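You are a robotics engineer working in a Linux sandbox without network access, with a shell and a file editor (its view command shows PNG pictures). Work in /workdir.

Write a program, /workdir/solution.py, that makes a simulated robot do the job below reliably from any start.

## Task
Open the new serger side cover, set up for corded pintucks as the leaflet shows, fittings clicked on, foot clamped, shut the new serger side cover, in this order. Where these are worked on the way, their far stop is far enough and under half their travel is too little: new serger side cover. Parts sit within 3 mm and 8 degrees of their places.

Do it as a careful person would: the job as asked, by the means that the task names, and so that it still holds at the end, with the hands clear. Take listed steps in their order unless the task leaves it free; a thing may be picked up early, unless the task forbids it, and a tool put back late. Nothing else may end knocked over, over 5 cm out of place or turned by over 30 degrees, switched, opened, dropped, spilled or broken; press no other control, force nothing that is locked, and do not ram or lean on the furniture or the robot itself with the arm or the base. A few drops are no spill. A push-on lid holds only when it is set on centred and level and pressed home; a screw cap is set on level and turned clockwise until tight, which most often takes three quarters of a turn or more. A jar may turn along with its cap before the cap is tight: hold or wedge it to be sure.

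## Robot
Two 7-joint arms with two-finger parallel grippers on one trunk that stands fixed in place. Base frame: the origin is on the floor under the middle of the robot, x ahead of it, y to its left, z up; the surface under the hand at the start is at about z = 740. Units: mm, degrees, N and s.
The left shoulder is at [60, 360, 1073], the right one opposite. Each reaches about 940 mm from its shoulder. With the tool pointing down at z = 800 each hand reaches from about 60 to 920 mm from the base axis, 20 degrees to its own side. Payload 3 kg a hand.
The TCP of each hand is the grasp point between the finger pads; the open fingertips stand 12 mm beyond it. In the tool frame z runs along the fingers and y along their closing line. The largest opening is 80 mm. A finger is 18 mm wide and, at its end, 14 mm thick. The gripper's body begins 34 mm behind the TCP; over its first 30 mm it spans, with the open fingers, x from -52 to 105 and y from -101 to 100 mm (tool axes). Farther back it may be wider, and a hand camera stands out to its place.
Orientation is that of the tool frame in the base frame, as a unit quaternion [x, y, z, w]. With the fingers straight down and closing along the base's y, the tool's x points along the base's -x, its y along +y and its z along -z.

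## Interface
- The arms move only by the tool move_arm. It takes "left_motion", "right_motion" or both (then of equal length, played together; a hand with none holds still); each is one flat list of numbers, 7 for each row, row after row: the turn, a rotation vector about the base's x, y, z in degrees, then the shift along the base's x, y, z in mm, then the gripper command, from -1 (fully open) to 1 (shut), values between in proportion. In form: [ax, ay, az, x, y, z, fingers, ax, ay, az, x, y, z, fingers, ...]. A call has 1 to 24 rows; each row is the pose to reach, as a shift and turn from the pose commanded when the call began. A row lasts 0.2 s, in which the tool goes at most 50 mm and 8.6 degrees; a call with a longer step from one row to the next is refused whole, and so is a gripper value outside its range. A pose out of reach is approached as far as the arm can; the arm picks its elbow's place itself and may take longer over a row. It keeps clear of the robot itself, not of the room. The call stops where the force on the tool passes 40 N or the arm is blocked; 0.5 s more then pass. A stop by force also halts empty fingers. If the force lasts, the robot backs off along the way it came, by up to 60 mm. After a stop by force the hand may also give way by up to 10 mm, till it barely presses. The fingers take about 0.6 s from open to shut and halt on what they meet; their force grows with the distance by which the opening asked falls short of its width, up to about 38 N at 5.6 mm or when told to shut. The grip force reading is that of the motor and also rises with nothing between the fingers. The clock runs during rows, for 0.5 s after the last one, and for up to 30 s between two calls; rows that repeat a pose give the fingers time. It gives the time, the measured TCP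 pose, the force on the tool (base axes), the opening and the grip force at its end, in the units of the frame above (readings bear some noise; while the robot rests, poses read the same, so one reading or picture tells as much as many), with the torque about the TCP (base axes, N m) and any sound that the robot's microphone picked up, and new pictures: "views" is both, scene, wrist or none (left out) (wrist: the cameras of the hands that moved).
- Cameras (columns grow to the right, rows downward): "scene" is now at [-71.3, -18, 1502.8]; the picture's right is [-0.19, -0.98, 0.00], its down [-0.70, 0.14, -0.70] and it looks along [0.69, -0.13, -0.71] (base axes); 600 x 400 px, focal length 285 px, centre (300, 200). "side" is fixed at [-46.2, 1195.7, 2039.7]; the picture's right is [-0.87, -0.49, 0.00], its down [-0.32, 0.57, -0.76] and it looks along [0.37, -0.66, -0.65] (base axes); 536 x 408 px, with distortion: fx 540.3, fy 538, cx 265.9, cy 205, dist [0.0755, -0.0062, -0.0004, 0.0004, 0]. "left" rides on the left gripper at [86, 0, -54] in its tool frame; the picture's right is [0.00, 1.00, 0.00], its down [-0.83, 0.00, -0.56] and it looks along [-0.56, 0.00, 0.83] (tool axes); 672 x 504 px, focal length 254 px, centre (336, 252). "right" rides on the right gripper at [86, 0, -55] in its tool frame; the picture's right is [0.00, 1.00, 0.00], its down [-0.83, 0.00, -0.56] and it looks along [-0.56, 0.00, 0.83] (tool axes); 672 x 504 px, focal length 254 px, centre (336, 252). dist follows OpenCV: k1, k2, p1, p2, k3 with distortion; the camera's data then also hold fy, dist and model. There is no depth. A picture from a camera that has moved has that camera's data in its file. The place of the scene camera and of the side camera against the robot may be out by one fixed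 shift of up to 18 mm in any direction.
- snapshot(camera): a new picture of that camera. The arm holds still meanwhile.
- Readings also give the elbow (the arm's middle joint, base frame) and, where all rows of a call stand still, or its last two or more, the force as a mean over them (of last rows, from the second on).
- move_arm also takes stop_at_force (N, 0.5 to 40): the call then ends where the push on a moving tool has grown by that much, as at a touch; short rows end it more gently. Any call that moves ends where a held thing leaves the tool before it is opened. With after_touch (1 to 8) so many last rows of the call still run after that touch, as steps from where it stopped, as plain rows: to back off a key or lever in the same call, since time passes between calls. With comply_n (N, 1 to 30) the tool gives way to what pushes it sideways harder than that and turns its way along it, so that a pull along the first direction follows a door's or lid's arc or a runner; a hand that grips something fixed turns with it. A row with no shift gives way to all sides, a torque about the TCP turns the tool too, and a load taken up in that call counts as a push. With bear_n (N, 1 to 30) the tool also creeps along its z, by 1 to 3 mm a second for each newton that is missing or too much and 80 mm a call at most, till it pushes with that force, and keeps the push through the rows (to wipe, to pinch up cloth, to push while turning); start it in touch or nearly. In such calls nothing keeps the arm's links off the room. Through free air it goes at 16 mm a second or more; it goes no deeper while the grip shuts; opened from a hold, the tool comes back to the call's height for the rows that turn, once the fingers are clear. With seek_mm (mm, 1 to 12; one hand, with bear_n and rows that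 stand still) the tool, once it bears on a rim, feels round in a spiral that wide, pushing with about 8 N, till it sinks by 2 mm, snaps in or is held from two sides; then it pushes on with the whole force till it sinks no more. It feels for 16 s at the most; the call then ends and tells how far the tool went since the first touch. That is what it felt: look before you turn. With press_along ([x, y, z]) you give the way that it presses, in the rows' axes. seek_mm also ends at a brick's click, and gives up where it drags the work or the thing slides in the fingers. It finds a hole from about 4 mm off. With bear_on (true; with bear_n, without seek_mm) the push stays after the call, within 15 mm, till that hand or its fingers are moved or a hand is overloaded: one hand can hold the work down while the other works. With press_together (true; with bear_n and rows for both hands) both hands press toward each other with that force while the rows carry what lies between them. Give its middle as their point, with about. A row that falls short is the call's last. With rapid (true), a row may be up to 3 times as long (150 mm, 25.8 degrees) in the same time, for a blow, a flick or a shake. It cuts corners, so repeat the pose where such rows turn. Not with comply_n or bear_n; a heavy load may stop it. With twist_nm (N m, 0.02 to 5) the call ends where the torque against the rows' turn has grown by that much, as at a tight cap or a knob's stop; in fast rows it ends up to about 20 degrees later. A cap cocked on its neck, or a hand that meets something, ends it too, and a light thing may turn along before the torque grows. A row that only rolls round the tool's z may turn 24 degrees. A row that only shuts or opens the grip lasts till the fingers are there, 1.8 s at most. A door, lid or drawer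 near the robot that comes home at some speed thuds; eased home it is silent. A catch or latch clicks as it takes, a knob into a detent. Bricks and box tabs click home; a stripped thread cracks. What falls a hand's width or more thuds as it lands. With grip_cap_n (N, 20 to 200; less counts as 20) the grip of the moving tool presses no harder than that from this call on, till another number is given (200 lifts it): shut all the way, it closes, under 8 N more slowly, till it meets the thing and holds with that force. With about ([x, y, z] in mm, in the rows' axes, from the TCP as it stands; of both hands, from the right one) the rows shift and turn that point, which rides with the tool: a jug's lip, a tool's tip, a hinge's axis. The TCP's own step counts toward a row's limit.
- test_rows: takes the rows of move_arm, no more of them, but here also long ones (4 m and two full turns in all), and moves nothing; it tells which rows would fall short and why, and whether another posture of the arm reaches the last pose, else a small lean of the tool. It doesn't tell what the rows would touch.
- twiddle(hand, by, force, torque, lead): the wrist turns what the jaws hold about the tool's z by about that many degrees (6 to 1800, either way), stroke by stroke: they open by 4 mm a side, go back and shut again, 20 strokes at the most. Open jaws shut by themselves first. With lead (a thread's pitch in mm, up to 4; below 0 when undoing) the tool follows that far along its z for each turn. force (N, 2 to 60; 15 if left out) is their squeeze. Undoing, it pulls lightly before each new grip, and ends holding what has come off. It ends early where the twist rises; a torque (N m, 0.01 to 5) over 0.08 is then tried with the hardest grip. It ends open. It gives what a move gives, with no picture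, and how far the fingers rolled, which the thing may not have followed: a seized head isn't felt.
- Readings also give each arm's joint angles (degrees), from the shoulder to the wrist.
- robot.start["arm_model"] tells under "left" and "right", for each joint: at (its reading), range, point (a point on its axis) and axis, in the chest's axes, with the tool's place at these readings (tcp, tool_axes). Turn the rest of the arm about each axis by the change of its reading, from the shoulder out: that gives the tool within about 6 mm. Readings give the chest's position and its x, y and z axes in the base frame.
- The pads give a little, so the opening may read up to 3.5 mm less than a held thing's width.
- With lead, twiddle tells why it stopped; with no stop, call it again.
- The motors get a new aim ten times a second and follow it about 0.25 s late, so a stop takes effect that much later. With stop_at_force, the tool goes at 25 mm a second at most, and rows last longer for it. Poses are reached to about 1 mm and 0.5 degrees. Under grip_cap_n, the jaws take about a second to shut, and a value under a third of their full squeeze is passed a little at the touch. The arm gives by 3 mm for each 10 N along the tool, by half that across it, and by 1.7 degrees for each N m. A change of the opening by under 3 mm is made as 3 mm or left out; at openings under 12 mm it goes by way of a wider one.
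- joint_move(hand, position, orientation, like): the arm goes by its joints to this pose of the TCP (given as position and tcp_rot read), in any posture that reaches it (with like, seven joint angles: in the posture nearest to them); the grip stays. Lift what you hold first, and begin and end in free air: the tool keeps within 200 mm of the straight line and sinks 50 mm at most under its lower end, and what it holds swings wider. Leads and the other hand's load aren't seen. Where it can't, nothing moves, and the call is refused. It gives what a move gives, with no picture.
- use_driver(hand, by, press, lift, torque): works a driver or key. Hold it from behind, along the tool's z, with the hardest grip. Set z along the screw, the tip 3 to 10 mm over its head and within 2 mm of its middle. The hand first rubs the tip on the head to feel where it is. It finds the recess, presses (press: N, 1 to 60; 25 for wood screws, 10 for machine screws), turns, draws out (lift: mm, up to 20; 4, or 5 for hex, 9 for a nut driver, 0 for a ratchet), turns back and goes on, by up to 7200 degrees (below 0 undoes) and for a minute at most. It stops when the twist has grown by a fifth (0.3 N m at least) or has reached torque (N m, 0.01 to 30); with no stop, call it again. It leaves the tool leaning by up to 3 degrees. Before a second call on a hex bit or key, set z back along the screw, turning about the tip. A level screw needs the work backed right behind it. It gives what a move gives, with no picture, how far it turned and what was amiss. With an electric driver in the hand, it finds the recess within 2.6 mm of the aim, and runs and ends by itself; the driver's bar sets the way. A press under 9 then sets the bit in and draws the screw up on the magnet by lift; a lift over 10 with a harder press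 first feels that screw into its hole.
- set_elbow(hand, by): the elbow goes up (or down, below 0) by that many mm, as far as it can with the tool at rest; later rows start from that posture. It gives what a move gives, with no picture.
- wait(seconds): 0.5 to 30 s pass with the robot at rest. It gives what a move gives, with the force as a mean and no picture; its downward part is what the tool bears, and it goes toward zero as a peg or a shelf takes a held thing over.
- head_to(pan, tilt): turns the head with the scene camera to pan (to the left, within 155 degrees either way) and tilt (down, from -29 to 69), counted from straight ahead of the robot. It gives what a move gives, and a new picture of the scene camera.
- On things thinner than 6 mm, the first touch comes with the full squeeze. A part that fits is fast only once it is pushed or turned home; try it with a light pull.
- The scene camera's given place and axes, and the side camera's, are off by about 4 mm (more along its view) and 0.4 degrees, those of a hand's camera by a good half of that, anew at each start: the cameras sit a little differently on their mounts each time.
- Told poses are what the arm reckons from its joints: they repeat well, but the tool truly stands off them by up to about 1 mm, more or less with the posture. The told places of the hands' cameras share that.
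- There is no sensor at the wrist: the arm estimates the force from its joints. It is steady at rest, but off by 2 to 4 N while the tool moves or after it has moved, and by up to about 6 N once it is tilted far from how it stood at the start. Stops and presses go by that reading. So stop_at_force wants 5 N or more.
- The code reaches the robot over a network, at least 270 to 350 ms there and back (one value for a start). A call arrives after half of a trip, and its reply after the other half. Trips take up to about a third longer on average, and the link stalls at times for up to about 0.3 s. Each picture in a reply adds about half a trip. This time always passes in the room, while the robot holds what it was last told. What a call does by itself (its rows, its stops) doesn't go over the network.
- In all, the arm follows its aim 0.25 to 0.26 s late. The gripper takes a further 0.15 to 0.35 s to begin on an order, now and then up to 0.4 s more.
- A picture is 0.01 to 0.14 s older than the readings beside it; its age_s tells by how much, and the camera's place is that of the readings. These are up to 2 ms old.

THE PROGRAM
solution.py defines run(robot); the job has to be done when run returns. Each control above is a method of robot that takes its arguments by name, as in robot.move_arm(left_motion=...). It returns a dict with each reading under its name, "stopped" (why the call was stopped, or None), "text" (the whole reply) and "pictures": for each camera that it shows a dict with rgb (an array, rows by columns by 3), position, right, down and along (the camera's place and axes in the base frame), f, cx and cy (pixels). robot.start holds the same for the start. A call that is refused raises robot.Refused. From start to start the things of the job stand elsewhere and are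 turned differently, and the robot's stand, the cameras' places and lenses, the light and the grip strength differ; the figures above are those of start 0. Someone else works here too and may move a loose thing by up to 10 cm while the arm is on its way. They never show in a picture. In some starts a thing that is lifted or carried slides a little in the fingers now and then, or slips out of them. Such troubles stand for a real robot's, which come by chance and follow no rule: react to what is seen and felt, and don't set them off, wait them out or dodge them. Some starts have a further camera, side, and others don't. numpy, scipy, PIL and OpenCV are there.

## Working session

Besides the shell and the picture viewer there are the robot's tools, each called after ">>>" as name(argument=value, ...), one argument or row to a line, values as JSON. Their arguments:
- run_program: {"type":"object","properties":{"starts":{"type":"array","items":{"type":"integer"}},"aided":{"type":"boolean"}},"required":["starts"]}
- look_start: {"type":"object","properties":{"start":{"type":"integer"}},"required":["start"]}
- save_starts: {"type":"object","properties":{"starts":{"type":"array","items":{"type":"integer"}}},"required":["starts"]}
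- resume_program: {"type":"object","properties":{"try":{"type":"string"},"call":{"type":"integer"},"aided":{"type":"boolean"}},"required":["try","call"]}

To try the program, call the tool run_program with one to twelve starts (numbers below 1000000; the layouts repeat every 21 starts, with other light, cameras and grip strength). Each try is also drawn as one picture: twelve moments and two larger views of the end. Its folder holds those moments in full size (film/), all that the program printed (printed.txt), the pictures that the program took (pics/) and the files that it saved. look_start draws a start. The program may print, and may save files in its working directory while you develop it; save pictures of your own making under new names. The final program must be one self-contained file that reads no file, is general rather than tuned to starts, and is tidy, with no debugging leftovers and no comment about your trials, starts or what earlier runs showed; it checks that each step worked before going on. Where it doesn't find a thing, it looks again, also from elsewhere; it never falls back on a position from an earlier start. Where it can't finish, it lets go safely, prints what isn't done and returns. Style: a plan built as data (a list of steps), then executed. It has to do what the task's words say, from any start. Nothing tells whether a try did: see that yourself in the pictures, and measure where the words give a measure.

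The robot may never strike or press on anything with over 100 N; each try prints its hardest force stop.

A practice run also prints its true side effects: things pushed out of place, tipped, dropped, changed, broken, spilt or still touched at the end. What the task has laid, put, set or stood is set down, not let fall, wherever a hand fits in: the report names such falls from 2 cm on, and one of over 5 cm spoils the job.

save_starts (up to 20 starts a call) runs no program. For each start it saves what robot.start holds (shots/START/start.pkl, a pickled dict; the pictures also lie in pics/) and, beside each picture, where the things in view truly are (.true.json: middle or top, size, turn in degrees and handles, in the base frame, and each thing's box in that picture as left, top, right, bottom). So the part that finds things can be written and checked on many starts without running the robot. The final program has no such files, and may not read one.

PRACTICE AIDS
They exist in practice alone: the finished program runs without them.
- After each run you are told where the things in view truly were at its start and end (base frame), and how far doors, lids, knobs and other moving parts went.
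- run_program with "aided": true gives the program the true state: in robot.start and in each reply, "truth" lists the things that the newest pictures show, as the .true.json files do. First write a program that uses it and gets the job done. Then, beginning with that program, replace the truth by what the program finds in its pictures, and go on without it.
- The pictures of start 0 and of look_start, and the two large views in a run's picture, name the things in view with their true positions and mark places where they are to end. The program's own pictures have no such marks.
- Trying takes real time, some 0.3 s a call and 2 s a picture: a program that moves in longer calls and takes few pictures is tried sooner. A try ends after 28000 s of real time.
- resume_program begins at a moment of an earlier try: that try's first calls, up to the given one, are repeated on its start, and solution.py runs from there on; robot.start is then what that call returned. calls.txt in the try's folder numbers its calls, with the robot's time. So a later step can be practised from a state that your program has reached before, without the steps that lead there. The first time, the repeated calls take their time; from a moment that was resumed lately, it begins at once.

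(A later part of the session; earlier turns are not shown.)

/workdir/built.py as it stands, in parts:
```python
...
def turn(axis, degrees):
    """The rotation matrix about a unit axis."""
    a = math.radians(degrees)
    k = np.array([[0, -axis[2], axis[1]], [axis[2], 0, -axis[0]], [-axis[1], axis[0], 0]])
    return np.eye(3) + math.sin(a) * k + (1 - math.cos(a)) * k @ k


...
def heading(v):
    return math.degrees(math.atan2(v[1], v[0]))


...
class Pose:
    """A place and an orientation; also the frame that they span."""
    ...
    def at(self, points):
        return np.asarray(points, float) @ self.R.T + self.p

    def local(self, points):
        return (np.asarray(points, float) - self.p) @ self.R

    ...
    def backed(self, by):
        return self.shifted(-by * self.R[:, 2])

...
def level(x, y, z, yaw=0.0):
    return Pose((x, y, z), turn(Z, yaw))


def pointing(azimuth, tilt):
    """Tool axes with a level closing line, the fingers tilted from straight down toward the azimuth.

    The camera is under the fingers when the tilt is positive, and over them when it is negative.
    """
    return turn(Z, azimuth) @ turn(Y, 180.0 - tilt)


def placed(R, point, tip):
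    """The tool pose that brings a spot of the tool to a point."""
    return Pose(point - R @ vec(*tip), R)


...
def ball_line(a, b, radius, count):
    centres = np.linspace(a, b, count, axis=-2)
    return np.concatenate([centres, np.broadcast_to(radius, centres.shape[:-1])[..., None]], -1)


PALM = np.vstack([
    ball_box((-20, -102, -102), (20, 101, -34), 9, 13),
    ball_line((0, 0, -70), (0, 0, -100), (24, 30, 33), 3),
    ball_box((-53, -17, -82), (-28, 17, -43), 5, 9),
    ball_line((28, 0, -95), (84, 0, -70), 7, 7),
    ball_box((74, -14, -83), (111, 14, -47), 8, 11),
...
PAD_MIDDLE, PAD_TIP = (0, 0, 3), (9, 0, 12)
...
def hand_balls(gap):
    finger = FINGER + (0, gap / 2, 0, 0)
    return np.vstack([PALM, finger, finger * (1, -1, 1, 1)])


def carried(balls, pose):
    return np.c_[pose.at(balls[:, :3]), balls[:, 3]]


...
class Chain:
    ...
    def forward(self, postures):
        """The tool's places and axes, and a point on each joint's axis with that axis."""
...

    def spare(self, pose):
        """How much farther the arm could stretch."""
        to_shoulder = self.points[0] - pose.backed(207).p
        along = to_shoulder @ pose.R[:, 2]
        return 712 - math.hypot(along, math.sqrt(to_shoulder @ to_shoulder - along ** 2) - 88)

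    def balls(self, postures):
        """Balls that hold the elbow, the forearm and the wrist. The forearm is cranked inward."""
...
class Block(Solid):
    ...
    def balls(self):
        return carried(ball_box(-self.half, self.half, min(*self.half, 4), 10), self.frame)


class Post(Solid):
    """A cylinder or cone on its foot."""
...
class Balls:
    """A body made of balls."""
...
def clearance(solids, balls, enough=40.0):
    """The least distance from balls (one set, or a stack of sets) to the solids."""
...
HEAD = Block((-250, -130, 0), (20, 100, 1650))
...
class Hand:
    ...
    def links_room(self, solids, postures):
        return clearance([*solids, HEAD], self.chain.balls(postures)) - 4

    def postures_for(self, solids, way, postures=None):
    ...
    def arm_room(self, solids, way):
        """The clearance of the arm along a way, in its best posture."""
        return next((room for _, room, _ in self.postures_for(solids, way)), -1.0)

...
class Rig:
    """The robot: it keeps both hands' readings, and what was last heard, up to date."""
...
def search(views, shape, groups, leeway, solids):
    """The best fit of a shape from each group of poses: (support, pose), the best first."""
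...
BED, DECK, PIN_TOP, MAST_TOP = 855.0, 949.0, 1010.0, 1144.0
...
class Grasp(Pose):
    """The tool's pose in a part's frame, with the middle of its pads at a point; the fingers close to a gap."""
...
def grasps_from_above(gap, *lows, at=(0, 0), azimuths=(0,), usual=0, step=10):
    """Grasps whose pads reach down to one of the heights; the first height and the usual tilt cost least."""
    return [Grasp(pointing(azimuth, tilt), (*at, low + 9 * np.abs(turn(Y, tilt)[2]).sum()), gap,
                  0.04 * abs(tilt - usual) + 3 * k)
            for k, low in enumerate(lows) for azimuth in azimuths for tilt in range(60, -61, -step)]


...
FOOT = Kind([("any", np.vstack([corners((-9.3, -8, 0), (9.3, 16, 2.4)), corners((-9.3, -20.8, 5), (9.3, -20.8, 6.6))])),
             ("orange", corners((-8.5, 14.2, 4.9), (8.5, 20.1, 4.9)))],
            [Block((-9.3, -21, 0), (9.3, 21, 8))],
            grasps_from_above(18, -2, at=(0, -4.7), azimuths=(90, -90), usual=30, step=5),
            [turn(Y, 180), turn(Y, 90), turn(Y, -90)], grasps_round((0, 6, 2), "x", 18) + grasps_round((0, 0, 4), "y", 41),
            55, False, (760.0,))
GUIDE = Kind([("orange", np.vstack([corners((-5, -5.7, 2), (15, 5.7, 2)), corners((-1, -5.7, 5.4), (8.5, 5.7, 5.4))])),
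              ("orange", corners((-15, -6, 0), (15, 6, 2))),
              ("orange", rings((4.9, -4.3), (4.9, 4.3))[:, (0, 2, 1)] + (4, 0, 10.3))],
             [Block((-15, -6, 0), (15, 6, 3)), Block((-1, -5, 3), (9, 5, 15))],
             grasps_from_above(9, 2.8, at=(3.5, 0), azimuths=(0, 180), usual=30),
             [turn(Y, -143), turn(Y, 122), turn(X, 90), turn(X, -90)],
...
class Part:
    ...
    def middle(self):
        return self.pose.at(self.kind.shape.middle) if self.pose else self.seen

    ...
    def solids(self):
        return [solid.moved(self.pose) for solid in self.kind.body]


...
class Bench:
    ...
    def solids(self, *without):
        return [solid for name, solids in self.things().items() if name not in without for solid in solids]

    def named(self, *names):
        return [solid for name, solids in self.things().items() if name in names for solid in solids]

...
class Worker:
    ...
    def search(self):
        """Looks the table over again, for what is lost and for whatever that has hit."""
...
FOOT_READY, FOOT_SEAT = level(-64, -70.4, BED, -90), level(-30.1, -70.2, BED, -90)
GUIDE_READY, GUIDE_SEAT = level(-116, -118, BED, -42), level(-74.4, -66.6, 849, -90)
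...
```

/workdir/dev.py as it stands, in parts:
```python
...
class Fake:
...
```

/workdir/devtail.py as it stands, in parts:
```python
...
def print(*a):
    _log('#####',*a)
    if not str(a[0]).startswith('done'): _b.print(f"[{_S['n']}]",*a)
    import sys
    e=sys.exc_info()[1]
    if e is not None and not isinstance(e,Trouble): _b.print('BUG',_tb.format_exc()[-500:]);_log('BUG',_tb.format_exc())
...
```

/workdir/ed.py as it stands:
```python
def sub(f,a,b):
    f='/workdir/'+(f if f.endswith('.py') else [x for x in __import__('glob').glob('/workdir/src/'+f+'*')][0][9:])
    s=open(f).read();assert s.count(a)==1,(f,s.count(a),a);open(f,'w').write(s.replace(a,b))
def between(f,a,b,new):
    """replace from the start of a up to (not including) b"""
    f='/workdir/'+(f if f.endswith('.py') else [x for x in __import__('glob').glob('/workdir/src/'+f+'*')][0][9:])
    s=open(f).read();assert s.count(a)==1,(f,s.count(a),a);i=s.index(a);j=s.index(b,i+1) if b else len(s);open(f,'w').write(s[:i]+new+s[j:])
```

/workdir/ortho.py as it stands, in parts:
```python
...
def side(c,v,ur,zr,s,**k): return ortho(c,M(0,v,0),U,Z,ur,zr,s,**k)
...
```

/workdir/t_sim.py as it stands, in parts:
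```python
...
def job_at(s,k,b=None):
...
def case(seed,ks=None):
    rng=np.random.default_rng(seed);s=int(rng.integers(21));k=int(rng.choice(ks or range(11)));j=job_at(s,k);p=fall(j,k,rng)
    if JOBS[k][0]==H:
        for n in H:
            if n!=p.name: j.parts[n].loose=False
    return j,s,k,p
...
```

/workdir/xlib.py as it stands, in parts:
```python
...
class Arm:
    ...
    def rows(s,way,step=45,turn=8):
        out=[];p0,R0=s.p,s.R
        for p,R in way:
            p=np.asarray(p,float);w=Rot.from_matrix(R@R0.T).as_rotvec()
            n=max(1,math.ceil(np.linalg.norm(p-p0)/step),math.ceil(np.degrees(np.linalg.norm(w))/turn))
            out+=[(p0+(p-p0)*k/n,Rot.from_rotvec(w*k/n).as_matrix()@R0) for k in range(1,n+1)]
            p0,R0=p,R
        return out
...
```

View /workdir/runs/045_start40/film.png

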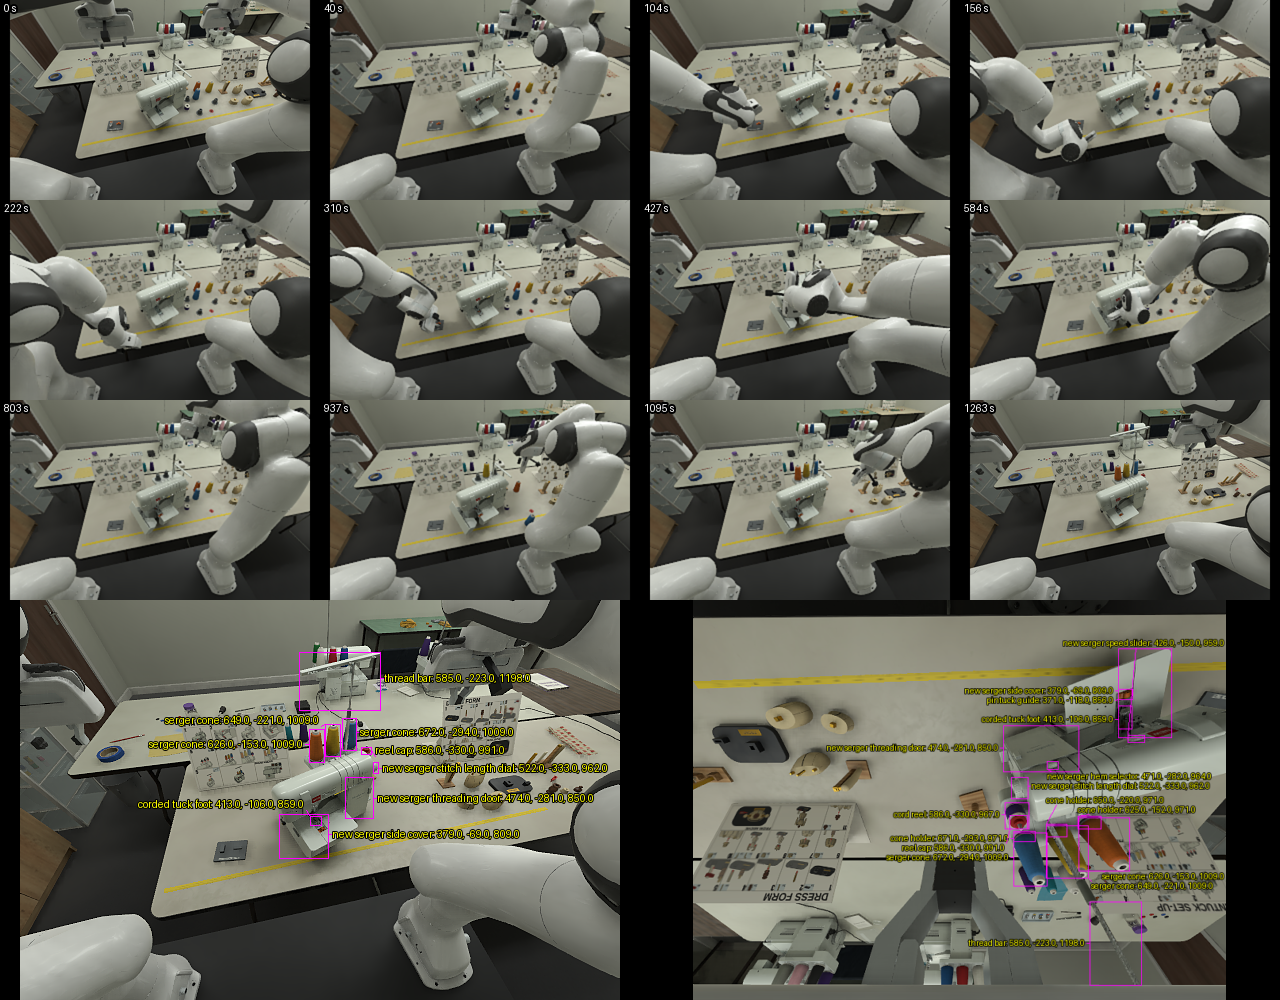

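```bash
cd /workdir; export OMP_NUM_THREADS=1; cat > t_self.py <<'E'
from dev import *
import re,ast
rig=Rig(Fake(0));rows=[]
for f in sorted(glob.glob('runs/04[0-9]*/log.txt')):
    for l in open(f):
        if 'REFUSED joint_move' in l:
            v=[np.array(ast.literal_eval(x)) for x in re.findall(r'\[[-0-9., ]+\]',l)]
            if len(v)!=4: continue
            for h in (rig.left,rig.right):
                if np.linalg.norm(h.chain.forward(v[1])[0]-v[0])<25: rows.append((f[5:-8],h,v[1],v[3],l[30:95]))
def feats(h,q):
    p,R,pts,ax=h.chain.forward(q);b=h.chain.balls(q);S=pts[0]
    hand=carried(hand_balls(80),Pose(p,R));col=Post((*S[:2],700),S[2]-700,1);up=Balls(ball_line(S,pts[2],1,8))
    return [round(float(clearance([o],x,400.))) for o in (col,up) for x in (b[:7],hand)]+[round(float(clearance([HEAD],np.vstack([b,hand]),400.))),round(float(min(b[:,2]-b[:,3]))),np.round(pts[3]).astype(int).tolist()]
if __name__=='__main__':
  last=None
  for r,h,a,b,t in rows:
    if last is not None and np.abs(last-b).max()<12: continue
    last=b;print(r,h.side[0],a.astype(int).tolist(),feats(h,a)[:4],'->',b.astype(int).tolist(),feats(h,b),'' if 'no way' in t else t)
E
python t_self.py | cut -c1-210 | tail -48
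```

```text
041_start19 r [-76, 97, 79, 173, -141, 86, 76] [93, 194, 113, 194] -> [-75, 91, 92, 173, -127, 83, 80] [95, 196, 101, 196, 150, 955, [222, -644, 1071]] 
041_start19 r [-76, 97, 79, 173, -141, 86, 76] [93, 194, 113, 194] -> [-69, 81, 97, 171, -99, 83, 59] [90, 194, 90, 223, 142, 1015, [248, -620, 1133]] 
041_start19 r [-76, 97, 79, 173, -141, 86, 76] [93, 194, 113, 194] -> [-72, 90, 103, 172, -109, 86, 71] [90, 213, 90, 213, 147, 977, [234, -636, 1092]] 
041_start19 r [-76, 97, 79, 173, -141, 86, 76] [93, 194, 113, 194] -> [-75, 91, 92, 173, -127, 83, 80] [95, 196, 101, 196, 150, 955, [222, -644, 1071]] 
041_start19 r [-76, 97, 79, 173, -141, 86, 76] [93, 194, 113, 194] -> [-69, 81, 97, 171, -99, 83, 59] [90, 194, 90, 223, 142, 1015, [248, -620, 1133]] 
041_start19 r [-76, 97, 79, 173, -141, 86, 76] [93, 194, 113, 194] -> [-72, 90, 103, 172, -109, 86, 71] [90, 213, 90, 213, 147, 977, [234, -636, 1092]] 
041_start19 r [-76, 97, 79, 173, -141, 86, 76] [93, 194, 113, 194] -> [-75, 91, 92, 173, -127, 83, 80] [95, 196, 101, 196, 150, 955, [222, -644, 1071]] 
041_start19 r [-76, 97, 79, 173, -141, 86, 76] [93, 194, 113, 194] -> [-70, 96, 115, 170, -105, 91, 76] [99, 229, 99, 229, 148, 964, [239, -633, 1075]] 
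041_start19 r [-76, 97, 79, 173, -141, 86, 76] [93, 194, 113, 194] -> [-76, 93, 86, 173, -134, 84, 79] [96, 194, 107, 194, 154, 935, [216, -646, 1051]] 
042_start12 r [-130, 35, 97, 160, -133, 16, -88] [174, 194, 146, 194] -> [-160, 45, 130, 168, -75, 17, -137] [110, 236, 108, 235, 247, 1066, [-93, -483, 1334]] 
043_start12 r [23, -23, -6, 131, 58, 40, -54] [373, 400, 263, 400] -> [62, -9, -12, 135, 117, -13, -94] [362, 328, 261, 311, 116, 1184, [89, -341, 1398]] 
044_start0 l [115, 18, -90, 122, 6, 50, 28] [365, 400, 249, 400] -> [89, -11, -31, 105, -39, 81, 82] [377, 400, 237, 400, 121, 1326, [103, 352, 1397]] 
044_start14 l [23, -3, 10, 126, 94, 6, -97] [394, 400, 268, 382] -> [40, 8, 16, 123, 141, -30, -115] [386, 359, 261, 318, 91, 1133, [139, 264, 1375]] 
044_start14 l [23, -3, 10, 126, 94, 6, -97] [394, 400, 268, 382] -> [36, 5, 15, 123, 129, -21, -111] [393, 368, 264, 330, 100, 1157, [134, 280, 1381]] 
044_start16 l [31, -23, 4, 135, 63, 27, -44] [362, 400, 261, 400] -> [60, 3, 7, 136, 116, -25, -78] [359, 321, 261, 299, 78, 1095, [101, 270, 1384]] 
044_start16 l [31, -23, 4, 135, 63, 27, -44] [362, 400, 261, 400] -> [55, -13, 6, 140, 106, -15, -72] [345, 317, 259, 302, 95, 1180, [58, 348, 1399]] 
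044_start16 l [35, -21, 5, 136, 72, 19, -50] [361, 400, 262, 390] -> [60, 3, 7, 136, 116, -25, -78] [359, 321, 261, 299, 78, 1095, [101, 270, 1384]] 
044_start16 l [35, -21, 5, 136, 72, 19, -50] [361, 400, 262, 390] -> [55, -13, 6, 140, 106, -15, -72] [345, 317, 259, 302, 95, 1180, [58, 348, 1399]] 
044_start16 l [38, -19, 7, 137, 80, 12, -55] [360, 385, 262, 371] -> [60, 3, 7, 136, 116, -25, -78] [359, 321, 261, 299, 78, 1095, [101, 270, 1384]] 
044_start16 l [38, -19, 7, 137, 80, 12, -55] [360, 385, 262, 371] -> [55, -13, 6, 140, 106, -15, -72] [345, 317, 259, 302, 95, 1180, [58, 348, 1399]] 
044_start16 l [40, -17, 9, 138, 88, 5, -60] [355, 364, 262, 350] -> [60, 3, 7, 136, 116, -25, -78] [359, 321, 261, 299, 78, 1095, [101, 270, 1384]] 
044_start16 r [-23, 43, 88, 139, -80, 71, 78] [250, 363, 186, 382] -> [27, 5, 29, 129, -20, 66, 44] [322, 382, 230, 386, 73, 1108, [130, -279, 1382]] 
044_start2 l [36, -18, -9, 139, 24, 30, -8] [327, 400, 242, 400] -> [71, 9, -18, 144, 44, -21, -12] [323, 358, 245, 335, 69, 1016, [126, 248, 1373]] 
045_start24 l [17, 5, 34, 121, 98, 9, -104] [400, 400, 268, 394] -> [57, 18, 15, 115, 127, -27, -87] [400, 400, 264, 343, 45, 1098, [137, 203, 1349]] 
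045_start36 l [0, 0, 12, 110, 61, 45, -94] [400, 400, 264, 400] -> [30, 6, 15, 119, 121, -11, -110] [400, 397, 265, 354, 110, 1174, [147, 285, 1379]] 
045_start36 l [25, 5, 13, 118, 109, 0, -107] [400, 400, 267, 379] -> [40, 8, 17, 122, 141, -30, -115] [389, 363, 261, 321, 90, 1140, [138, 263, 1375]] 
045_start37 l [30, 7, 22, 118, 92, -5, -97] [400, 400, 268, 384] -> [55, 15, 13, 119, 121, -29, -90] [400, 390, 265, 337, 56, 1099, [136, 219, 1358]] 
045_start37 r [-14, -4, 8, 149, -163, -30, 116] [255, 200, 196, 209] -> [-10, -5, 7, 138, -109, -2, 56] [256, 330, 190, 318, 138, 1086, [115, -359, 1395]] 
045_start37 r [-14, -4, 8, 149, -163, -30, 116] [255, 200, 196, 209] -> [-12, -5, 7, 139, -119, -8, 68] [257, 309, 192, 298, 141, 1085, [115, -361, 1395]] 
045_start37 r [-13, -6, 8, 141, -132, -13, 82] [258, 282, 193, 273] -> [-5, -2, 7, 132, -78, 12, 22] [278, 400, 201, 388, 141, 1096, [132, -356, 1392]] 
045_start37 r [-13, -6, 8, 141, -132, -13, 82] [258, 282, 193, 273] -> [-7, -3, 7, 134, -89, 7, 34] [269, 383, 197, 365, 141, 1090, [126, -358, 1393]] 
045_start40 l [-90, 40, 99, 160, -86, 46, 56] [150, 255, 131, 279] -> [-98, 48, 103, 165, -103, 42, 82] [125, 228, 117, 228, 273, 1002, [109, 591, 1298]] 
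045_start40 l [-90, 40, 99, 160, -86, 46, 56] [150, 255, 131, 279] -> [-94, 45, 101, 163, -95, 44, 70] [134, 249, 122, 251, 270, 1006, [126, 577, 1308]] 
045_start40 l [-91, 41, 100, 160, -87, 45, 58] [150, 259, 131, 278] -> [-98, 48, 103, 165, -103, 42, 82] [125, 228, 117, 228, 273, 1002, [109, 591, 1298]] 
045_start40 l [-91, 41, 100, 160, -87, 45, 58] [150, 259, 131, 278] -> [-94, 45, 101, 163, -95, 44, 70] [134, 249, 122, 251, 270, 1006, [126, 577, 1308]] 
045_start40 l [-96, 36, 104, 162, -89, 37, 66] [139, 253, 124, 260] -> [-98, 48, 103, 165, -103, 42, 82] [125, 228, 117, 228, 273, 1002, [109, 591, 1298]] 
045_start40 l [-96, 36, 104, 162, -89, 37, 66] [139, 253, 124, 260] -> [-94, 45, 101, 163, -95, 44, 70] [134, 249, 122, 251, 270, 1006, [126, 577, 1308]] 
045_start40 l [-107, 25, 114, 163, -91, 23, 76] [134, 244, 121, 244] -> [-98, 48, 103, 165, -103, 42, 82] [125, 228, 117, 228, 273, 1002, [109, 591, 1298]] 
045_start40 l [-42, 23, 71, 162, -107, 43, -19] [141, 207, 127, 240] -> [-26, 12, 71, 163, -96, 44, -78] [133, 242, 122, 249, 116, 955, [177, 330, 1377]] 
045_start40 l [-42, 23, 71, 162, -107, 43, -19] [141, 207, 127, 240] -> [-30, 15, 71, 163, -99, 44, -66] [134, 238, 122, 246, 128, 951, [192, 346, 1371]] 
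045_start40 l [-28, 12, 68, 159, -62, 28, 36] [166, 241, 141, 296] -> [-57, 30, 81, 163, -70, 32, 80] [140, 228, 125, 276, 178, 974, [221, 458, 1340]] 
045_start40 l [-64, 66, 82, 161, -89, 65, 86] [143, 230, 128, 279] -> [-61, 58, 83, 164, -87, 57, 26] [127, 210, 118, 261, 153, 975, [264, 559, 1232]] 
045_start40 l [-64, 66, 82, 161, -89, 65, 86] [143, 230, 128, 279] -> [-61, 60, 83, 163, -88, 59, 38] [133, 208, 121, 266, 165, 976, [267, 564, 1222]] 
045_start40 l [-64, 66, 82, 161, -89, 65, 86] [143, 230, 128, 279] -> [-62, 61, 83, 163, -88, 60, 50] [133, 203, 121, 266, 178, 976, [264, 570, 1218]] 
045_start40 l [-64, 66, 82, 161, -89, 65, 85] [143, 229, 128, 279] -> [-63, 66, 82, 161, -89, 65, 86] [143, 230, 128, 279, 179, 975, [266, 584, 1191]] 
045_start40 r [102, -33, -75, 164, -122, 36, 112] [144, 203, 128, 203] -> [88, -50, -49, 167, -91, 46, 88] [111, 235, 109, 235, 141, 1069, [115, -569, 1318]] 
045_start40 r [102, -33, -75, 164, -122, 36, 112] [144, 203, 128, 203] -> [102, -34, -72, 165, -120, 37, 113] [137, 201, 123, 201, 150, 990, [169, -496, 1349]] 
045_start40 r [40, -87, -65, 164, -55, 97, -108] [147, 209, 129, 212] -> [39, -91, -86, 168, -77, 95, -108] [109, 210, 107, 237, 321, 957, [-134, -623, 1073]] 
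```

```bash
cd /workdir; export OMP_NUM_THREADS=1; cat > t_tmp.py <<'E'
from t_self import *
acc=[]
for f in sorted(glob.glob('runs/04[0-9]*/log.txt')):
    for l in open(f):
        m=re.search(r' (plan|JOINTS|ROUTE END) (left|right)',l)
        if m:
            v=[x for x in (np.array(ast.literal_eval(x)) for x in re.findall(r'\[[-0-9., ]+\]',l)) if len(x)==7]
            acc+=[(getattr(rig,m[2]),tuple(q)) for q in v[:2 if m[1]=='JOINTS' else 1]]
acc=list(set(acc));ref=list({(h,tuple(b)) for r,h,a,b,t in rows})
def f2(h,q):
    q=np.array(q);p,R,pts,ax=h.chain.forward(q);b=h.chain.balls(q);S=pts[0];hand=carried(PALM[PALM[:,2]>-135],Pose(p,R))
    side=ax[1]*np.sign((pts[2]-S)@np.cross(ax[1],Z)+1e-9)
    return (round(float(clearance([Balls(b[3:10])],hand,400.))),round(float(clearance([Balls(np.array([[*S,0]]))],b[:7],400.))),round(float((pts[5]-S)@ax[1]*h.chain.handed)),round(float(pts[5][2]-S[2])),round(float(np.linalg.norm(pts[5]-S))))
A=[(f2(h,q),h.side[0],[int(x) for x in q]) for h,q in acc];B=[(f2(h,q),h.side[0],[int(x) for x in q]) for h,q in ref]
print(len(A),len(B))
print('acc hand');[print(x) for x in sorted(A)[:10]]
print('ref hand');[print(x) for x in sorted(B) if x[0][1]>200]
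print('acc sh');[print(x) for x in sorted(A,key=lambda x:x[0][1]) if x[2][3]<168][:0] if 0 else [print(x) for x in [x for x in sorted(A,key=lambda x:x[0][1]) if x[2][3]<168][:24]]
print('ref sh');[print(x) for x in sorted(B,key=lambda x:-x[0][1]) if 115<x[0][1]<=200]
E
python t_tmp.py
```

```text
351 84
acc hand
((40, 400, 23, 333, 719), 'r', [13, 45, 6, 32, -4, 103, -52])
((41, 400, 23, 333, 719), 'r', [13, 45, 6, 32, -4, 103, -51])
((46, 400, 144, 97, 649), 'r', [-7, 40, 19, 78, -45, 104, -38])
((53, 341, -461, 233, 518), 'r', [70, -5, -82, 115, -53, -33, -42])
((53, 400, -163, 198, 718), 'r', [36, 61, -47, 33, 30, 98, 111])
((54, 400, 5, 462, 712), 'r', [3, 26, 1, 43, 32, 111, 96])
((54, 400, 118, -68, 496), 'r', [49, 32, 15, 120, 81, -33, -50])
((55, 325, 72, -88, 379), 'r', [43, 22, 11, 144, 52, -32, -23])
((55, 400, 25, 160, 693), 'r', [36, 45, 4, 58, -53, 85, -78])
((55, 400, 103, -70, 496), 'r', [51, 32, 13, 120, 82, -32, -50])
ref hand
((57, 346, -253, 381, 518), 'l', [102, -27, -33, 115, -45, 90, 93])
((58, 337, -257, 363, 505), 'l', [101, -28, -34, 118, -45, 87, 94])
((59, 356, -269, 392, 531), 'l', [102, -26, -35, 112, -43, 91, 90])
((60, 295, -263, 269, 445), 'l', [101, -28, -38, 131, -48, 76, 100])
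((61, 288, -264, 250, 435), 'l', [100, -27, -39, 133, -49, 73, 102])
((63, 355, -307, 357, 527), 'l', [104, -22, -41, 113, -40, 89, 86])
((64, 356, -319, 349, 527), 'l', [104, -21, -43, 113, -39, 89, 85])
((67, 357, -342, 333, 527), 'l', [105, -19, -47, 113, -37, 88, 82])
((68, 340, 47, 122, 394), 'r', [60, -8, 7, 141, 116, -25, -78])
((68, 346, 41, 161, 400), 'r', [55, -13, 6, 140, 106, -15, -72])
((68, 358, -353, 321, 527), 'l', [106, -17, -49, 113, -36, 87, 81])
((68, 360, 50, 76, 420), 'r', [60, 3, 7, 136, 116, -25, -78])
((70, 377, -244, 369, 560), 'l', [89, -11, -31, 105, -39, 81, 82])
((72, 360, -384, 300, 527), 'l', [107, -14, -55, 113, -33, 85, 78])
((75, 359, -400, 280, 523), 'l', [108, -12, -59, 114, -31, 84, 75])
((81, 362, -430, 256, 523), 'l', [111, -7, -67, 114, -26, 82, 70])
((81, 362, -86, 165, 425), 'r', [62, -9, -12, 135, 117, -13, -94])
((81, 400, 17, 231, 716), 'r', [5, 51, 4, 37, 41, 99, 78])
((84, 400, -39, 257, 691), 'l', [31, 36, -6, 59, 53, 40, -62])
((88, 400, -75, 259, 682), 'l', [38, 33, -11, 64, 65, 31, -69])
((90, 380, -31, 102, 469), 'l', [68, 7, -4, 126, 139, -30, -104])
((90, 387, 124, 114, 483), 'l', [40, 8, 16, 123, 141, -30, -115])
((90, 390, 132, 121, 487), 'l', [40, 8, 17, 122, 141, -30, -115])
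((90, 400, 103, 80, 501), 'l', [55, 15, 13, 119, 121, -29, -90])
((91, 324, -116, -3, 379), 'l', [71, 9, -18, 144, 44, -21, -12])
((91, 362, 446, 180, 487), 'l', [-63, 2, 81, 122, 1, 53, -28])
((91, 380, 100, 140, 473), 'l', [39, 3, 13, 125, 144, -28, -122])
((91, 400, 121, 78, 518), 'l', [57, 18, 15, 115, 127, -27, -87])
((92, 304, -104, 40, 358), 'l', [70, -1, -17, 148, 44, -19, -12])
((92, 373, 91, 107, 459), 'l', [43, 5, 12, 128, 141, -27, -116])
((92, 379, 115, 141, 473), 'l', [37, 3, 15, 125, 145, -27, -123])
((92, 380, 108, 141, 473), 'l', [39, 3, 14, 125, 144, -27, -122])
((93, 340, 47, 122, 394), 'l', [60, -8, 7, 141, 116, -25, -78])
((93, 346, 41, 161, 400), 'l', [55, -13, 6, 140, 106, -15, -72])
((93, 360, 50, 76, 420), 'l', [60, 3, 7, 136, 116, -25, -78])
((95, 378, 92, 142, 469), 'l', [40, 2, 12, 126, 142, -22, -118])
((95, 394, 116, 138, 483), 'l', [36, 5, 15, 123, 129, -21, -111])
((96, 384, 123, 148, 473), 'l', [31, 2, 16, 125, 137, -19, -123])
((97, 400, -40, 429, 711), 'r', [19, 29, -8, 44, -20, 87, 70])
((97, 400, 160, 114, 523), 'l', [49, 15, 20, 114, 122, -17, -89])
((98, 354, 427, 172, 478), 'l', [-51, -1, 73, 124, -1, 52, -21])
((98, 392, 94, 153, 483), 'l', [33, 3, 12, 123, 132, -16, -120])
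((100, 400, 119, 155, 501), 'l', [30, 6, 15, 119, 121, -11, -110])
((101, 250, 7, 83, 394), 'r', [-4, -2, 1, 141, -119, -8, 64])
((101, 258, 48, 114, 405), 'r', [-12, -5, 7, 139, -119, -8, 68])
((101, 392, 146, 170, 478), 'l', [21, 0, 19, 124, 126, -8, -123])
((102, 391, -23, 165, 469), 'l', [56, -1, -3, 126, 115, -5, -87])
((102, 400, 71, 167, 487), 'l', [30, 2, 9, 122, 119, -6, -115])
((103, 389, 77, 187, 469), 'l', [33, -4, 10, 126, 120, -4, -101])
((104, 257, 7, 93, 410), 'r', [-3, -1, 1, 138, -108, -2, 52])
((104, 257, 49, 120, 410), 'r', [-10, -5, 7, 138, -109, -2, 56])
((104, 278, 15, 113, 440), 'r', [0, 1, 2, 132, -80, 12, 22])
((104, 279, 52, 135, 440), 'r', [-5, -2, 7, 132, -78, 12, 22])
((105, 323, 210, 105, 454), 'r', [27, 5, 29, 129, -20, 66, 44])
((106, 269, 15, 109, 430), 'r', [-1, 0, 2, 134, -91, 6, 34])
((106, 269, 51, 130, 430), 'r', [-7, -3, 7, 134, -89, 7, 34])
((108, 341, 364, 180, 464), 'l', [-27, -7, 56, 127, -6, 51, -6])
((109, 333, 322, 187, 454), 'l', [-15, -10, 48, 129, -8, 51, 1])
acc sh
((83, 130, 236, 26, 269), 'l', [-112, 25, 118, 164, -98, 20, 88])
((94, 130, 224, -2, 269), 'r', [-80, 11, 123, 164, -99, 44, 94])
((81, 131, -70, -49, 258), 'l', [63, 3, -16, 166, -118, 23, -197])
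((107, 132, 0, 49, 264), 'r', [32, -18, 0, 165, -67, 12, 86])
((91, 135, 250, 22, 275), 'l', [-107, 25, 114, 163, -91, 23, 76])
((90, 138, 239, 20, 275), 'r', [-75, 20, 119, 163, -104, 45, 98])
((98, 140, 271, 21, 281), 'l', [-96, 36, 104, 162, -89, 37, 66])
((84, 141, 249, -31, 252), 'r', [-71, 67, 86, 167, -133, 63, 95])
((83, 142, 248, -35, 252), 'r', [-70, 67, 85, 167, -134, 64, 96])
((87, 145, -259, 12, 269), 'r', [102, -33, -75, 164, -122, 36, 112])
((86, 146, 271, 33, 281), 'r', [-61, 47, 104, 162, -109, 63, 93])
((74, 146, 283, -44, 286), 'l', [-64, 66, 82, 161, -89, 65, 86])
((83, 147, -261, -17, 264), 'r', [111, -45, -88, 165, -129, 47, 110])
((85, 148, -264, 3, 269), 'r', [106, -36, -80, 164, -125, 39, 113])
((73, 148, -243, 111, 269), 'r', [40, -87, -65, 164, -55, 97, -109])
((72, 148, -243, 111, 269), 'r', [40, -87, -65, 164, -55, 97, -108])
((92, 149, 270, -40, 275), 'l', [-52, 19, 81, 163, -59, 25, 74])
((104, 151, 287, 21, 292), 'l', [-91, 41, 100, 160, -87, 45, 58])
((84, 152, -267, -14, 269), 'r', [111, -41, -87, 164, -129, 44, 112])
((83, 152, -268, -21, 269), 'r', [113, -47, -90, 164, -130, 49, 109])
((73, 154, -244, 122, 275), 'r', [40, -86, -63, 163, -54, 97, -109])
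((73, 171, 281, -70, 292), 'l', [-78, 53, 75, 160, -129, 47, 97])
((104, 186, 88, 13, 286), 'r', [21, -7, 18, 161, -148, 23, -196])
((85, 186, 314, -5, 314), 'r', [-59, 64, 89, 156, -124, 62, 95])
ref sh
((74, 146, 283, -44, 286), 'l', [-63, 66, 82, 161, -89, 65, 86])
((87, 146, 285, -25, 286), 'l', [-80, 37, 87, 161, -94, 36, 79])
((87, 141, 270, -45, 275), 'l', [-57, 30, 81, 163, -70, 32, 80])
((82, 139, 273, -5, 275), 'l', [-90, 41, 95, 163, -106, 37, 86])
((86, 138, -249, 17, 264), 'r', [102, -34, -72, 165, -120, 37, 113])
((83, 136, 259, -49, 275), 'l', [-30, 15, 71, 163, -99, 44, -66])
((107, 135, 272, -42, 275), 'l', [-61, 60, 83, 163, -88, 59, 38])
((106, 135, 272, -42, 275), 'l', [-62, 61, 83, 163, -88, 60, 50])
((92, 135, 263, 26, 275), 'r', [-58, 39, 106, 163, -96, 73, 81])
((93, 135, 269, 18, 275), 'l', [-94, 45, 101, 163, -95, 44, 70])
((88, 135, 259, -45, 275), 'l', [-26, 12, 71, 163, -96, 44, -78])
((86, 130, 255, 9, 264), 'r', [-61, 37, 103, 165, -109, 63, 93])
((107, 129, 266, -44, 269), 'l', [-61, 58, 83, 164, -87, 57, 26])
((89, 127, 258, -6, 264), 'r', [-59, 33, 99, 165, -105, 64, 89])
((84, 126, 255, 21, 264), 'l', [-98, 48, 103, 165, -103, 42, 82])
((86, 124, 249, 3, 258), 'r', [-61, 35, 103, 166, -109, 63, 93])
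```

```bash
cd /workdir; export OMP_NUM_THREADS=1; python - <<'E'
from ed import *
sub('b_','''    def spare(self, pose):''','''    def fold_room(self, postures):
        """How far the wrist keeps from the shoulder, whose housing stands out toward it when the upper arm is rolled."""
        return 5.5 * (self.FOLD - postures[..., 3] - 11 * np.sin(np.radians(postures[..., 2])) ** 2)

    def spare(self, pose):''')
sub('d_','''        return clearance([*solids, HEAD], self.chain.balls(postures)) - 4
''','''        return np.minimum(clearance([*solids, HEAD], self.chain.balls(postures)) - 4, self.chain.fold_room(postures))
''')
E
grep -l "slipped" runs/0[34]*/log.txt | while read f; do echo "== $f"; grep -B2 -A40 -m1 "trouble.*slipped" $f | grep -E "left the tool|held thing|slipped|find .* (True|False)|candidates" | cut -c1-170 | head -5; done
```

```text
== runs/038_start3/log.txt
[359 t764] ##### trouble: stand the thread bar in the mast: the bar has slipped out of the fingers
[392 t826]   find bar False None 3.4s
[392 t826]   find bar False None 3.7s
[423 t888]   find bar False None 3.9s
[423 t888]   find bar False None 3.8s
== runs/041_start10/log.txt
[244 t496]   REFUSED what was gripped has slipped out of the fingers [450.0, -386.0, 937.0] [-1.0, -14.0, -3.0, 156.0, -1.0, 38.0, -58.0] 0.0 0.0
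[244 t496] ##### trouble: put a cone holder on the left pin: what was gripped has slipped out of the fingers
[275 t550]   find holder 2 True [-136.6, -387.3, 740.0] yaw -20.0 lean 0.0 1.0s
[304 t612]   REFUSED what was gripped has slipped out of the fingers [604.0, -341.0, 1026.0] [2.0, 4.0, 1.0, 121.0, -5.0, 59.0, -28.0] [652.0, -284.0, 1176.0] [-14.0, 11.
[308 t619] ##### trouble: put a cone holder on the right pin: the holder 3 has slipped out of the fingers
== runs/041_start14/log.txt
[319 t657]   REFUSED what was gripped has slipped out of the fingers [519.0, -114.0, 1116.0] [21.0, -17.0, 5.0, 139.0, 28.0, 34.0, -49.0] [519.0, -114.0, 1117.0] [21.0, -
[325 t668] ##### trouble: put the blue cone on the right pin: the blue cone has slipped out of the fingers
[358 t726]   find blue cone True [-62.0, -271.0, 740.0] yaw -20.1 lean 0.0 0.7s
== runs/041_start16/log.txt
[319 t675]   REFUSED what was gripped has slipped out of the fingers [590.0, -341.0, 976.0] [5.0, 4.0, -3.0, 128.0, -2.0, 48.0, -41.0] [691.0, -190.0, 1162.0] [1.0, 20.0,
[323 t682] ##### trouble: put a cone holder on the right pin: the holder 3 has slipped out of the fingers
[356 t740]   find holder 3 True [-68.7, -517.7, 740.0] yaw -20.1 lean 0.0 0.9s
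== runs/044_start14/log.txt
[312 t651]   REFUSED what was gripped has slipped out of the fingers [548.0, -360.0, 1168.0] [-9.0, -16.0, -2.0, 125.0, 32.0, 70.0, -58.0] [548.0, -359.0, 1168.0] [-9.0, 
[312 t651] ##### trouble: put the yellow cone on the middle pin: what was gripped has slipped out of the fingers
[345 t710]   candidates yellow cone 11 ['[-215.7, -501.4, 740.0] yaw -20.1 lean 0'] 7s
== runs/044_start16/log.txt
[325 t659]   REFUSED what was gripped has slipped out of the fingers [744.0, -196.0, 1118.0] [7.0, 28.0, 9.0, 72.0, -4.0, 79.0, -30.0] [714.0, -115.0, 1199.0] [16.0, 31.0
[325 t659] ##### trouble: put the orange cone on the left pin: what was gripped has slipped out of the fingers
[358 t719]   candidates orange cone 11 ['[197.1, -396.9, 770.0] yaw 179.3 lean 96'] 9s
[360 t736]   candidates orange cone 0 [] 0s
[360 t736]   find orange cone False [197.1, -396.9, 770.0] yaw 179.3 lean 96 0.0s
== runs/045_start26/log.txt
[330 t692]   REFUSED what was gripped has slipped out of the fingers [612.0, -272.0, 894.0] [-24.0, 19.0, 31.0, 127.0, 1.0, 35.0, -80.0] 0.0 0.0
[330 t692] ##### trouble: put the blue cone on the right pin: what was gripped has slipped out of the fingers
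[364 t750]   candidates blue cone 11 ['[4.5, -418.2, 740.0] yaw -20.0 lean 0'] 8s
== runs/045_start38/log.txt
[213 t461]   REFUSED what was gripped has slipped out of the fingers [610.0, -592.0, 914.0] [-27.0, 20.0, -2.0, 117.0, 43.0, 48.0, -115.0] 0.0 0.0
[213 t461] ##### trouble: put a cone holder on the middle pin: what was gripped has slipped out of the fingers
[244 t518]   candidates holder 1 11 ['[-192.0, -524.3, 740.0] yaw -20.0 lean 0'] 18s
```

```bash
cd /workdir; export OMP_NUM_THREADS=1; cat > t_tmp.py <<'E'
from t_sim import *
def tops(p):
    b=carried(p.kind.balls,p.pose);t=b[:,:3]+np.outer(b[:,3],Z)
    keep=[q for q in t if not (t[np.linalg.norm((t-q)[:,:2],axis=1)<12][:,2]>q[2]+3).any()]
    out=[]
    for q in keep:
        if all(np.linalg.norm(q-o)>25 for o in out): out.append(q)
    return out
for seed in (1,4,10,18,30,33,35,41,45,50,56,64,68,3,9,11,36,38):
    j,s,k,p=case(seed);b=j.bench;F=b.serger;solids=b.solids(p.name);n=0;best=None;T=tops(p)
    for q in T:
      for h in (j.left,j.right):
        P=[placed(pointing(az,t),q,(9*np.sign(t),0,12)) for az in range(0,360,15) for t in range(-80,81,10)]
        P=[x for x in P if h.chain.spare(x)>2]
        if not P: continue
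        r=clearance(solids,np.array([carried(hand_balls(0),x) for x in P]))
        for i in np.argsort(-np.minimum(r,10))[:25]:
            if r[i]>3 and (a:=h.arm_room(solids,[P[i].backed(30),P[i]]))>3: n+=1;best=(h.side,round(r[i]),round(a));break
    print(seed,'s',s,p.name,np.round(F.local(p.middle())).astype(int),'base',np.round(p.middle()[:2]).astype(int),'axis',round(heading(p.pose.R[:,2])),'L',round(math.degrees(math.acos(p.pose.R[2,2]))),'tops',len(T),'touch',n,best,flush=True)
E
time python t_tmp.py
```

```text
1 s 9 yellow cone [ 264 -281  761] base [861  -4] axis -170 L 96 tops 5 touch 0 None
4 s 15 bar [ 316 -493  745] base [ 984 -183] axis 43 L 89 tops 14 touch 0 None
10 s 16 bar [ 325 -497  745] base [ 943 -236] axis 32 L 89 tops 14 touch 2 ('right', 8, 36)
18 s 18 holder 3 [ 183 -374  758] base [ 818 -119] axis 171 L 107 tops 1 touch 0 None
30 s 2 holder 1 [ 188 -413  762] base [ 886 -203] axis 144 L 180 tops 4 touch 0 None
33 s 18 holder 3 [ 114 -424  758] base [ 771 -190] axis 18 L 107 tops 1 touch 1 ('right', 17, 14)
35 s 2 holder 2 [ 213 -228  758] base [846 -21] axis -33 L 107 tops 1 touch 0 None
41 s 13 bar [ 135 -383  745] base [ 876 -143] axis -8 L 89 tops 14 touch 7 ('right', 7, 34)
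45 s 19 orange cone [ 280 -190  761] base [ 746 -113] axis 171 L 96 tops 5 touch 7 ('right', 11, 12)
50 s 16 reel [ 133 -379  761] base [ 722 -191] axis -160 L 90 tops 2 touch 2 ('right', 15, 18)
56 s 7 blue cone [ 195 -332  801] base [ 815 -175] axis 0 L 0 tops 1 touch 0 None
64 s 10 bar [ 213 -367  745] base [ 794 -251] axis 30 L 89 tops 14 touch 10 ('right', 7, 22)
68 s 10 yellow cone [ 188 -399  761] base [ 782 -290] axis -171 L 96 tops 5 touch 1 ('right', 7, 36)
3 s 17 foot [-18  35 743] base [589  -3] axis 0 L 0 tops 2 touch 4 ('right', 5, 36)
9 s 8 cap [ -50 -322  746] base [ 531 -201] axis 0 L 0 tops 1 touch 2 ('right', 8, 36)
11 s 2 guide [171  39 745] base [715 216] axis -133 L 143 tops 1 touch 1 ('left', 15, 29)
36 s 8 guide [-73  11 748] base [395 104] axis 0 L 0 tops 1 touch 0 None
38 s 5 yellow cone [  87 -369  801] base [ 676 -196] axis 0 L 0 tops 1 touch 1 ('right', 6, 36)
real	0m26.144s
user	0m24.928s
sys	0m0.509s
```

```bash
cd /workdir; export OMP_NUM_THREADS=1; cat > t_bed.py <<'E'
from t_sim import *
j=job_at(int(sys.argv[1]),2);b=j.bench;F=b.serger
def room(p,pose,grasps):
    p.pose=pose;solids=b.solids(p.name,'bed','cover top');ground=b.named('bed','cover top')
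    B=np.array([carried(hand_balls(g.opening),pose@g) for g in grasps])
    return np.minimum(clearance(solids,B,12.),2*clearance(ground,B[:,:len(PALM)],12.)).max()
def sk(gs,angles):
    out=[]
    for g in gs:
        for a in angles:
            o=Grasp(turn(Z,a)@g.R,g.at(PAD_MIDDLE),g.gap);o.opening=g.gap/math.cos(math.radians(a))+26*abs(math.tan(math.radians(a)))+12;out.append(o)
    return out
g,f=b.parts['guide'],b.parts['foot']
low=grasps_from_above(12,0,azimuths=(0,180),usual=30,step=5)
sets=[(g,-42,GUIDE.grasps),(g,-42,GUIDE.grasps+grasps_from_above(30,0,azimuths=(90,-90),step=5)+grasps_from_above(9.5,6.5,at=(4,0),azimuths=(90,-90),step=5)),(g,-42,sk(low,(-40,-20,20,40))),(f,-90,FOOT.grasps)]
for u in range(-40,-125,-12):
    line=''
    for p,yaw,gs in sets:
        if p is f: g.pose=F@GUIDE_READY
        line+=' '.join(f"{max(0,room(p,F@level(u,v,BED,yaw),gs)):2.0f}" for v in range(-30,-180,-20))+'  |  '
        f.pose=F@FOOT_SEAT
    print(u,line)
E
python t_bed.py 0
```

```text
-40  0  0  0  0  0  0  0  0  |   0  0  0  0  0  0  0  0  |   0  0  0  0  0  1  0  0  |   8  6  6  7  7  9  4  0  |  
-52  0  0  0  0  0  0  0  0  |   0  0  0  0  0  0  0  0  |   4  1 12  0  0 12  4  4  |  12 12 12 12 12 12  9  7  |  
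-64  0  0  0  0  0  0  0  0  |   0  0  0  0  0  0  0  0  |  12 11 12  4  4 12 12 12  |  12 12 12 12 12 12 12 12  |  
-76  7  0  0  0  0  0  0  0  |   8  1  2  0  0  0  0  0  |  12 12 12 12 12 12 12 12  |  12 12 12 10 12 12 12 12  |  
-88 12  9  7  7  2  1  2  2  |  12 12  9  7  2  1  2  2  |  12 12 12 12 12 12 12 12  |  12 12 12  3  4  7  1 12  |  
-100 12 12 12 12 12 12 12 12  |  12 12 12 12 12 12 12 12  |  12 12 12 12 12 12 12 12  |  12 12 10  0  0  0  0  9  |  
-112 12 12 12 12 12 12 12 12  |  12 12 12 12 12 12 12 12  |  12 12 12 12 12 12 12 12  |  12 12  6  0  0  0  0 10  |  
-124 12 12 12 12 12 12 12 12  |  12 12 12 12 12 12 12 12  |  12 12 12 12 12 12 12 12  |  12 12  5  0  3  0  0 12  |  
```

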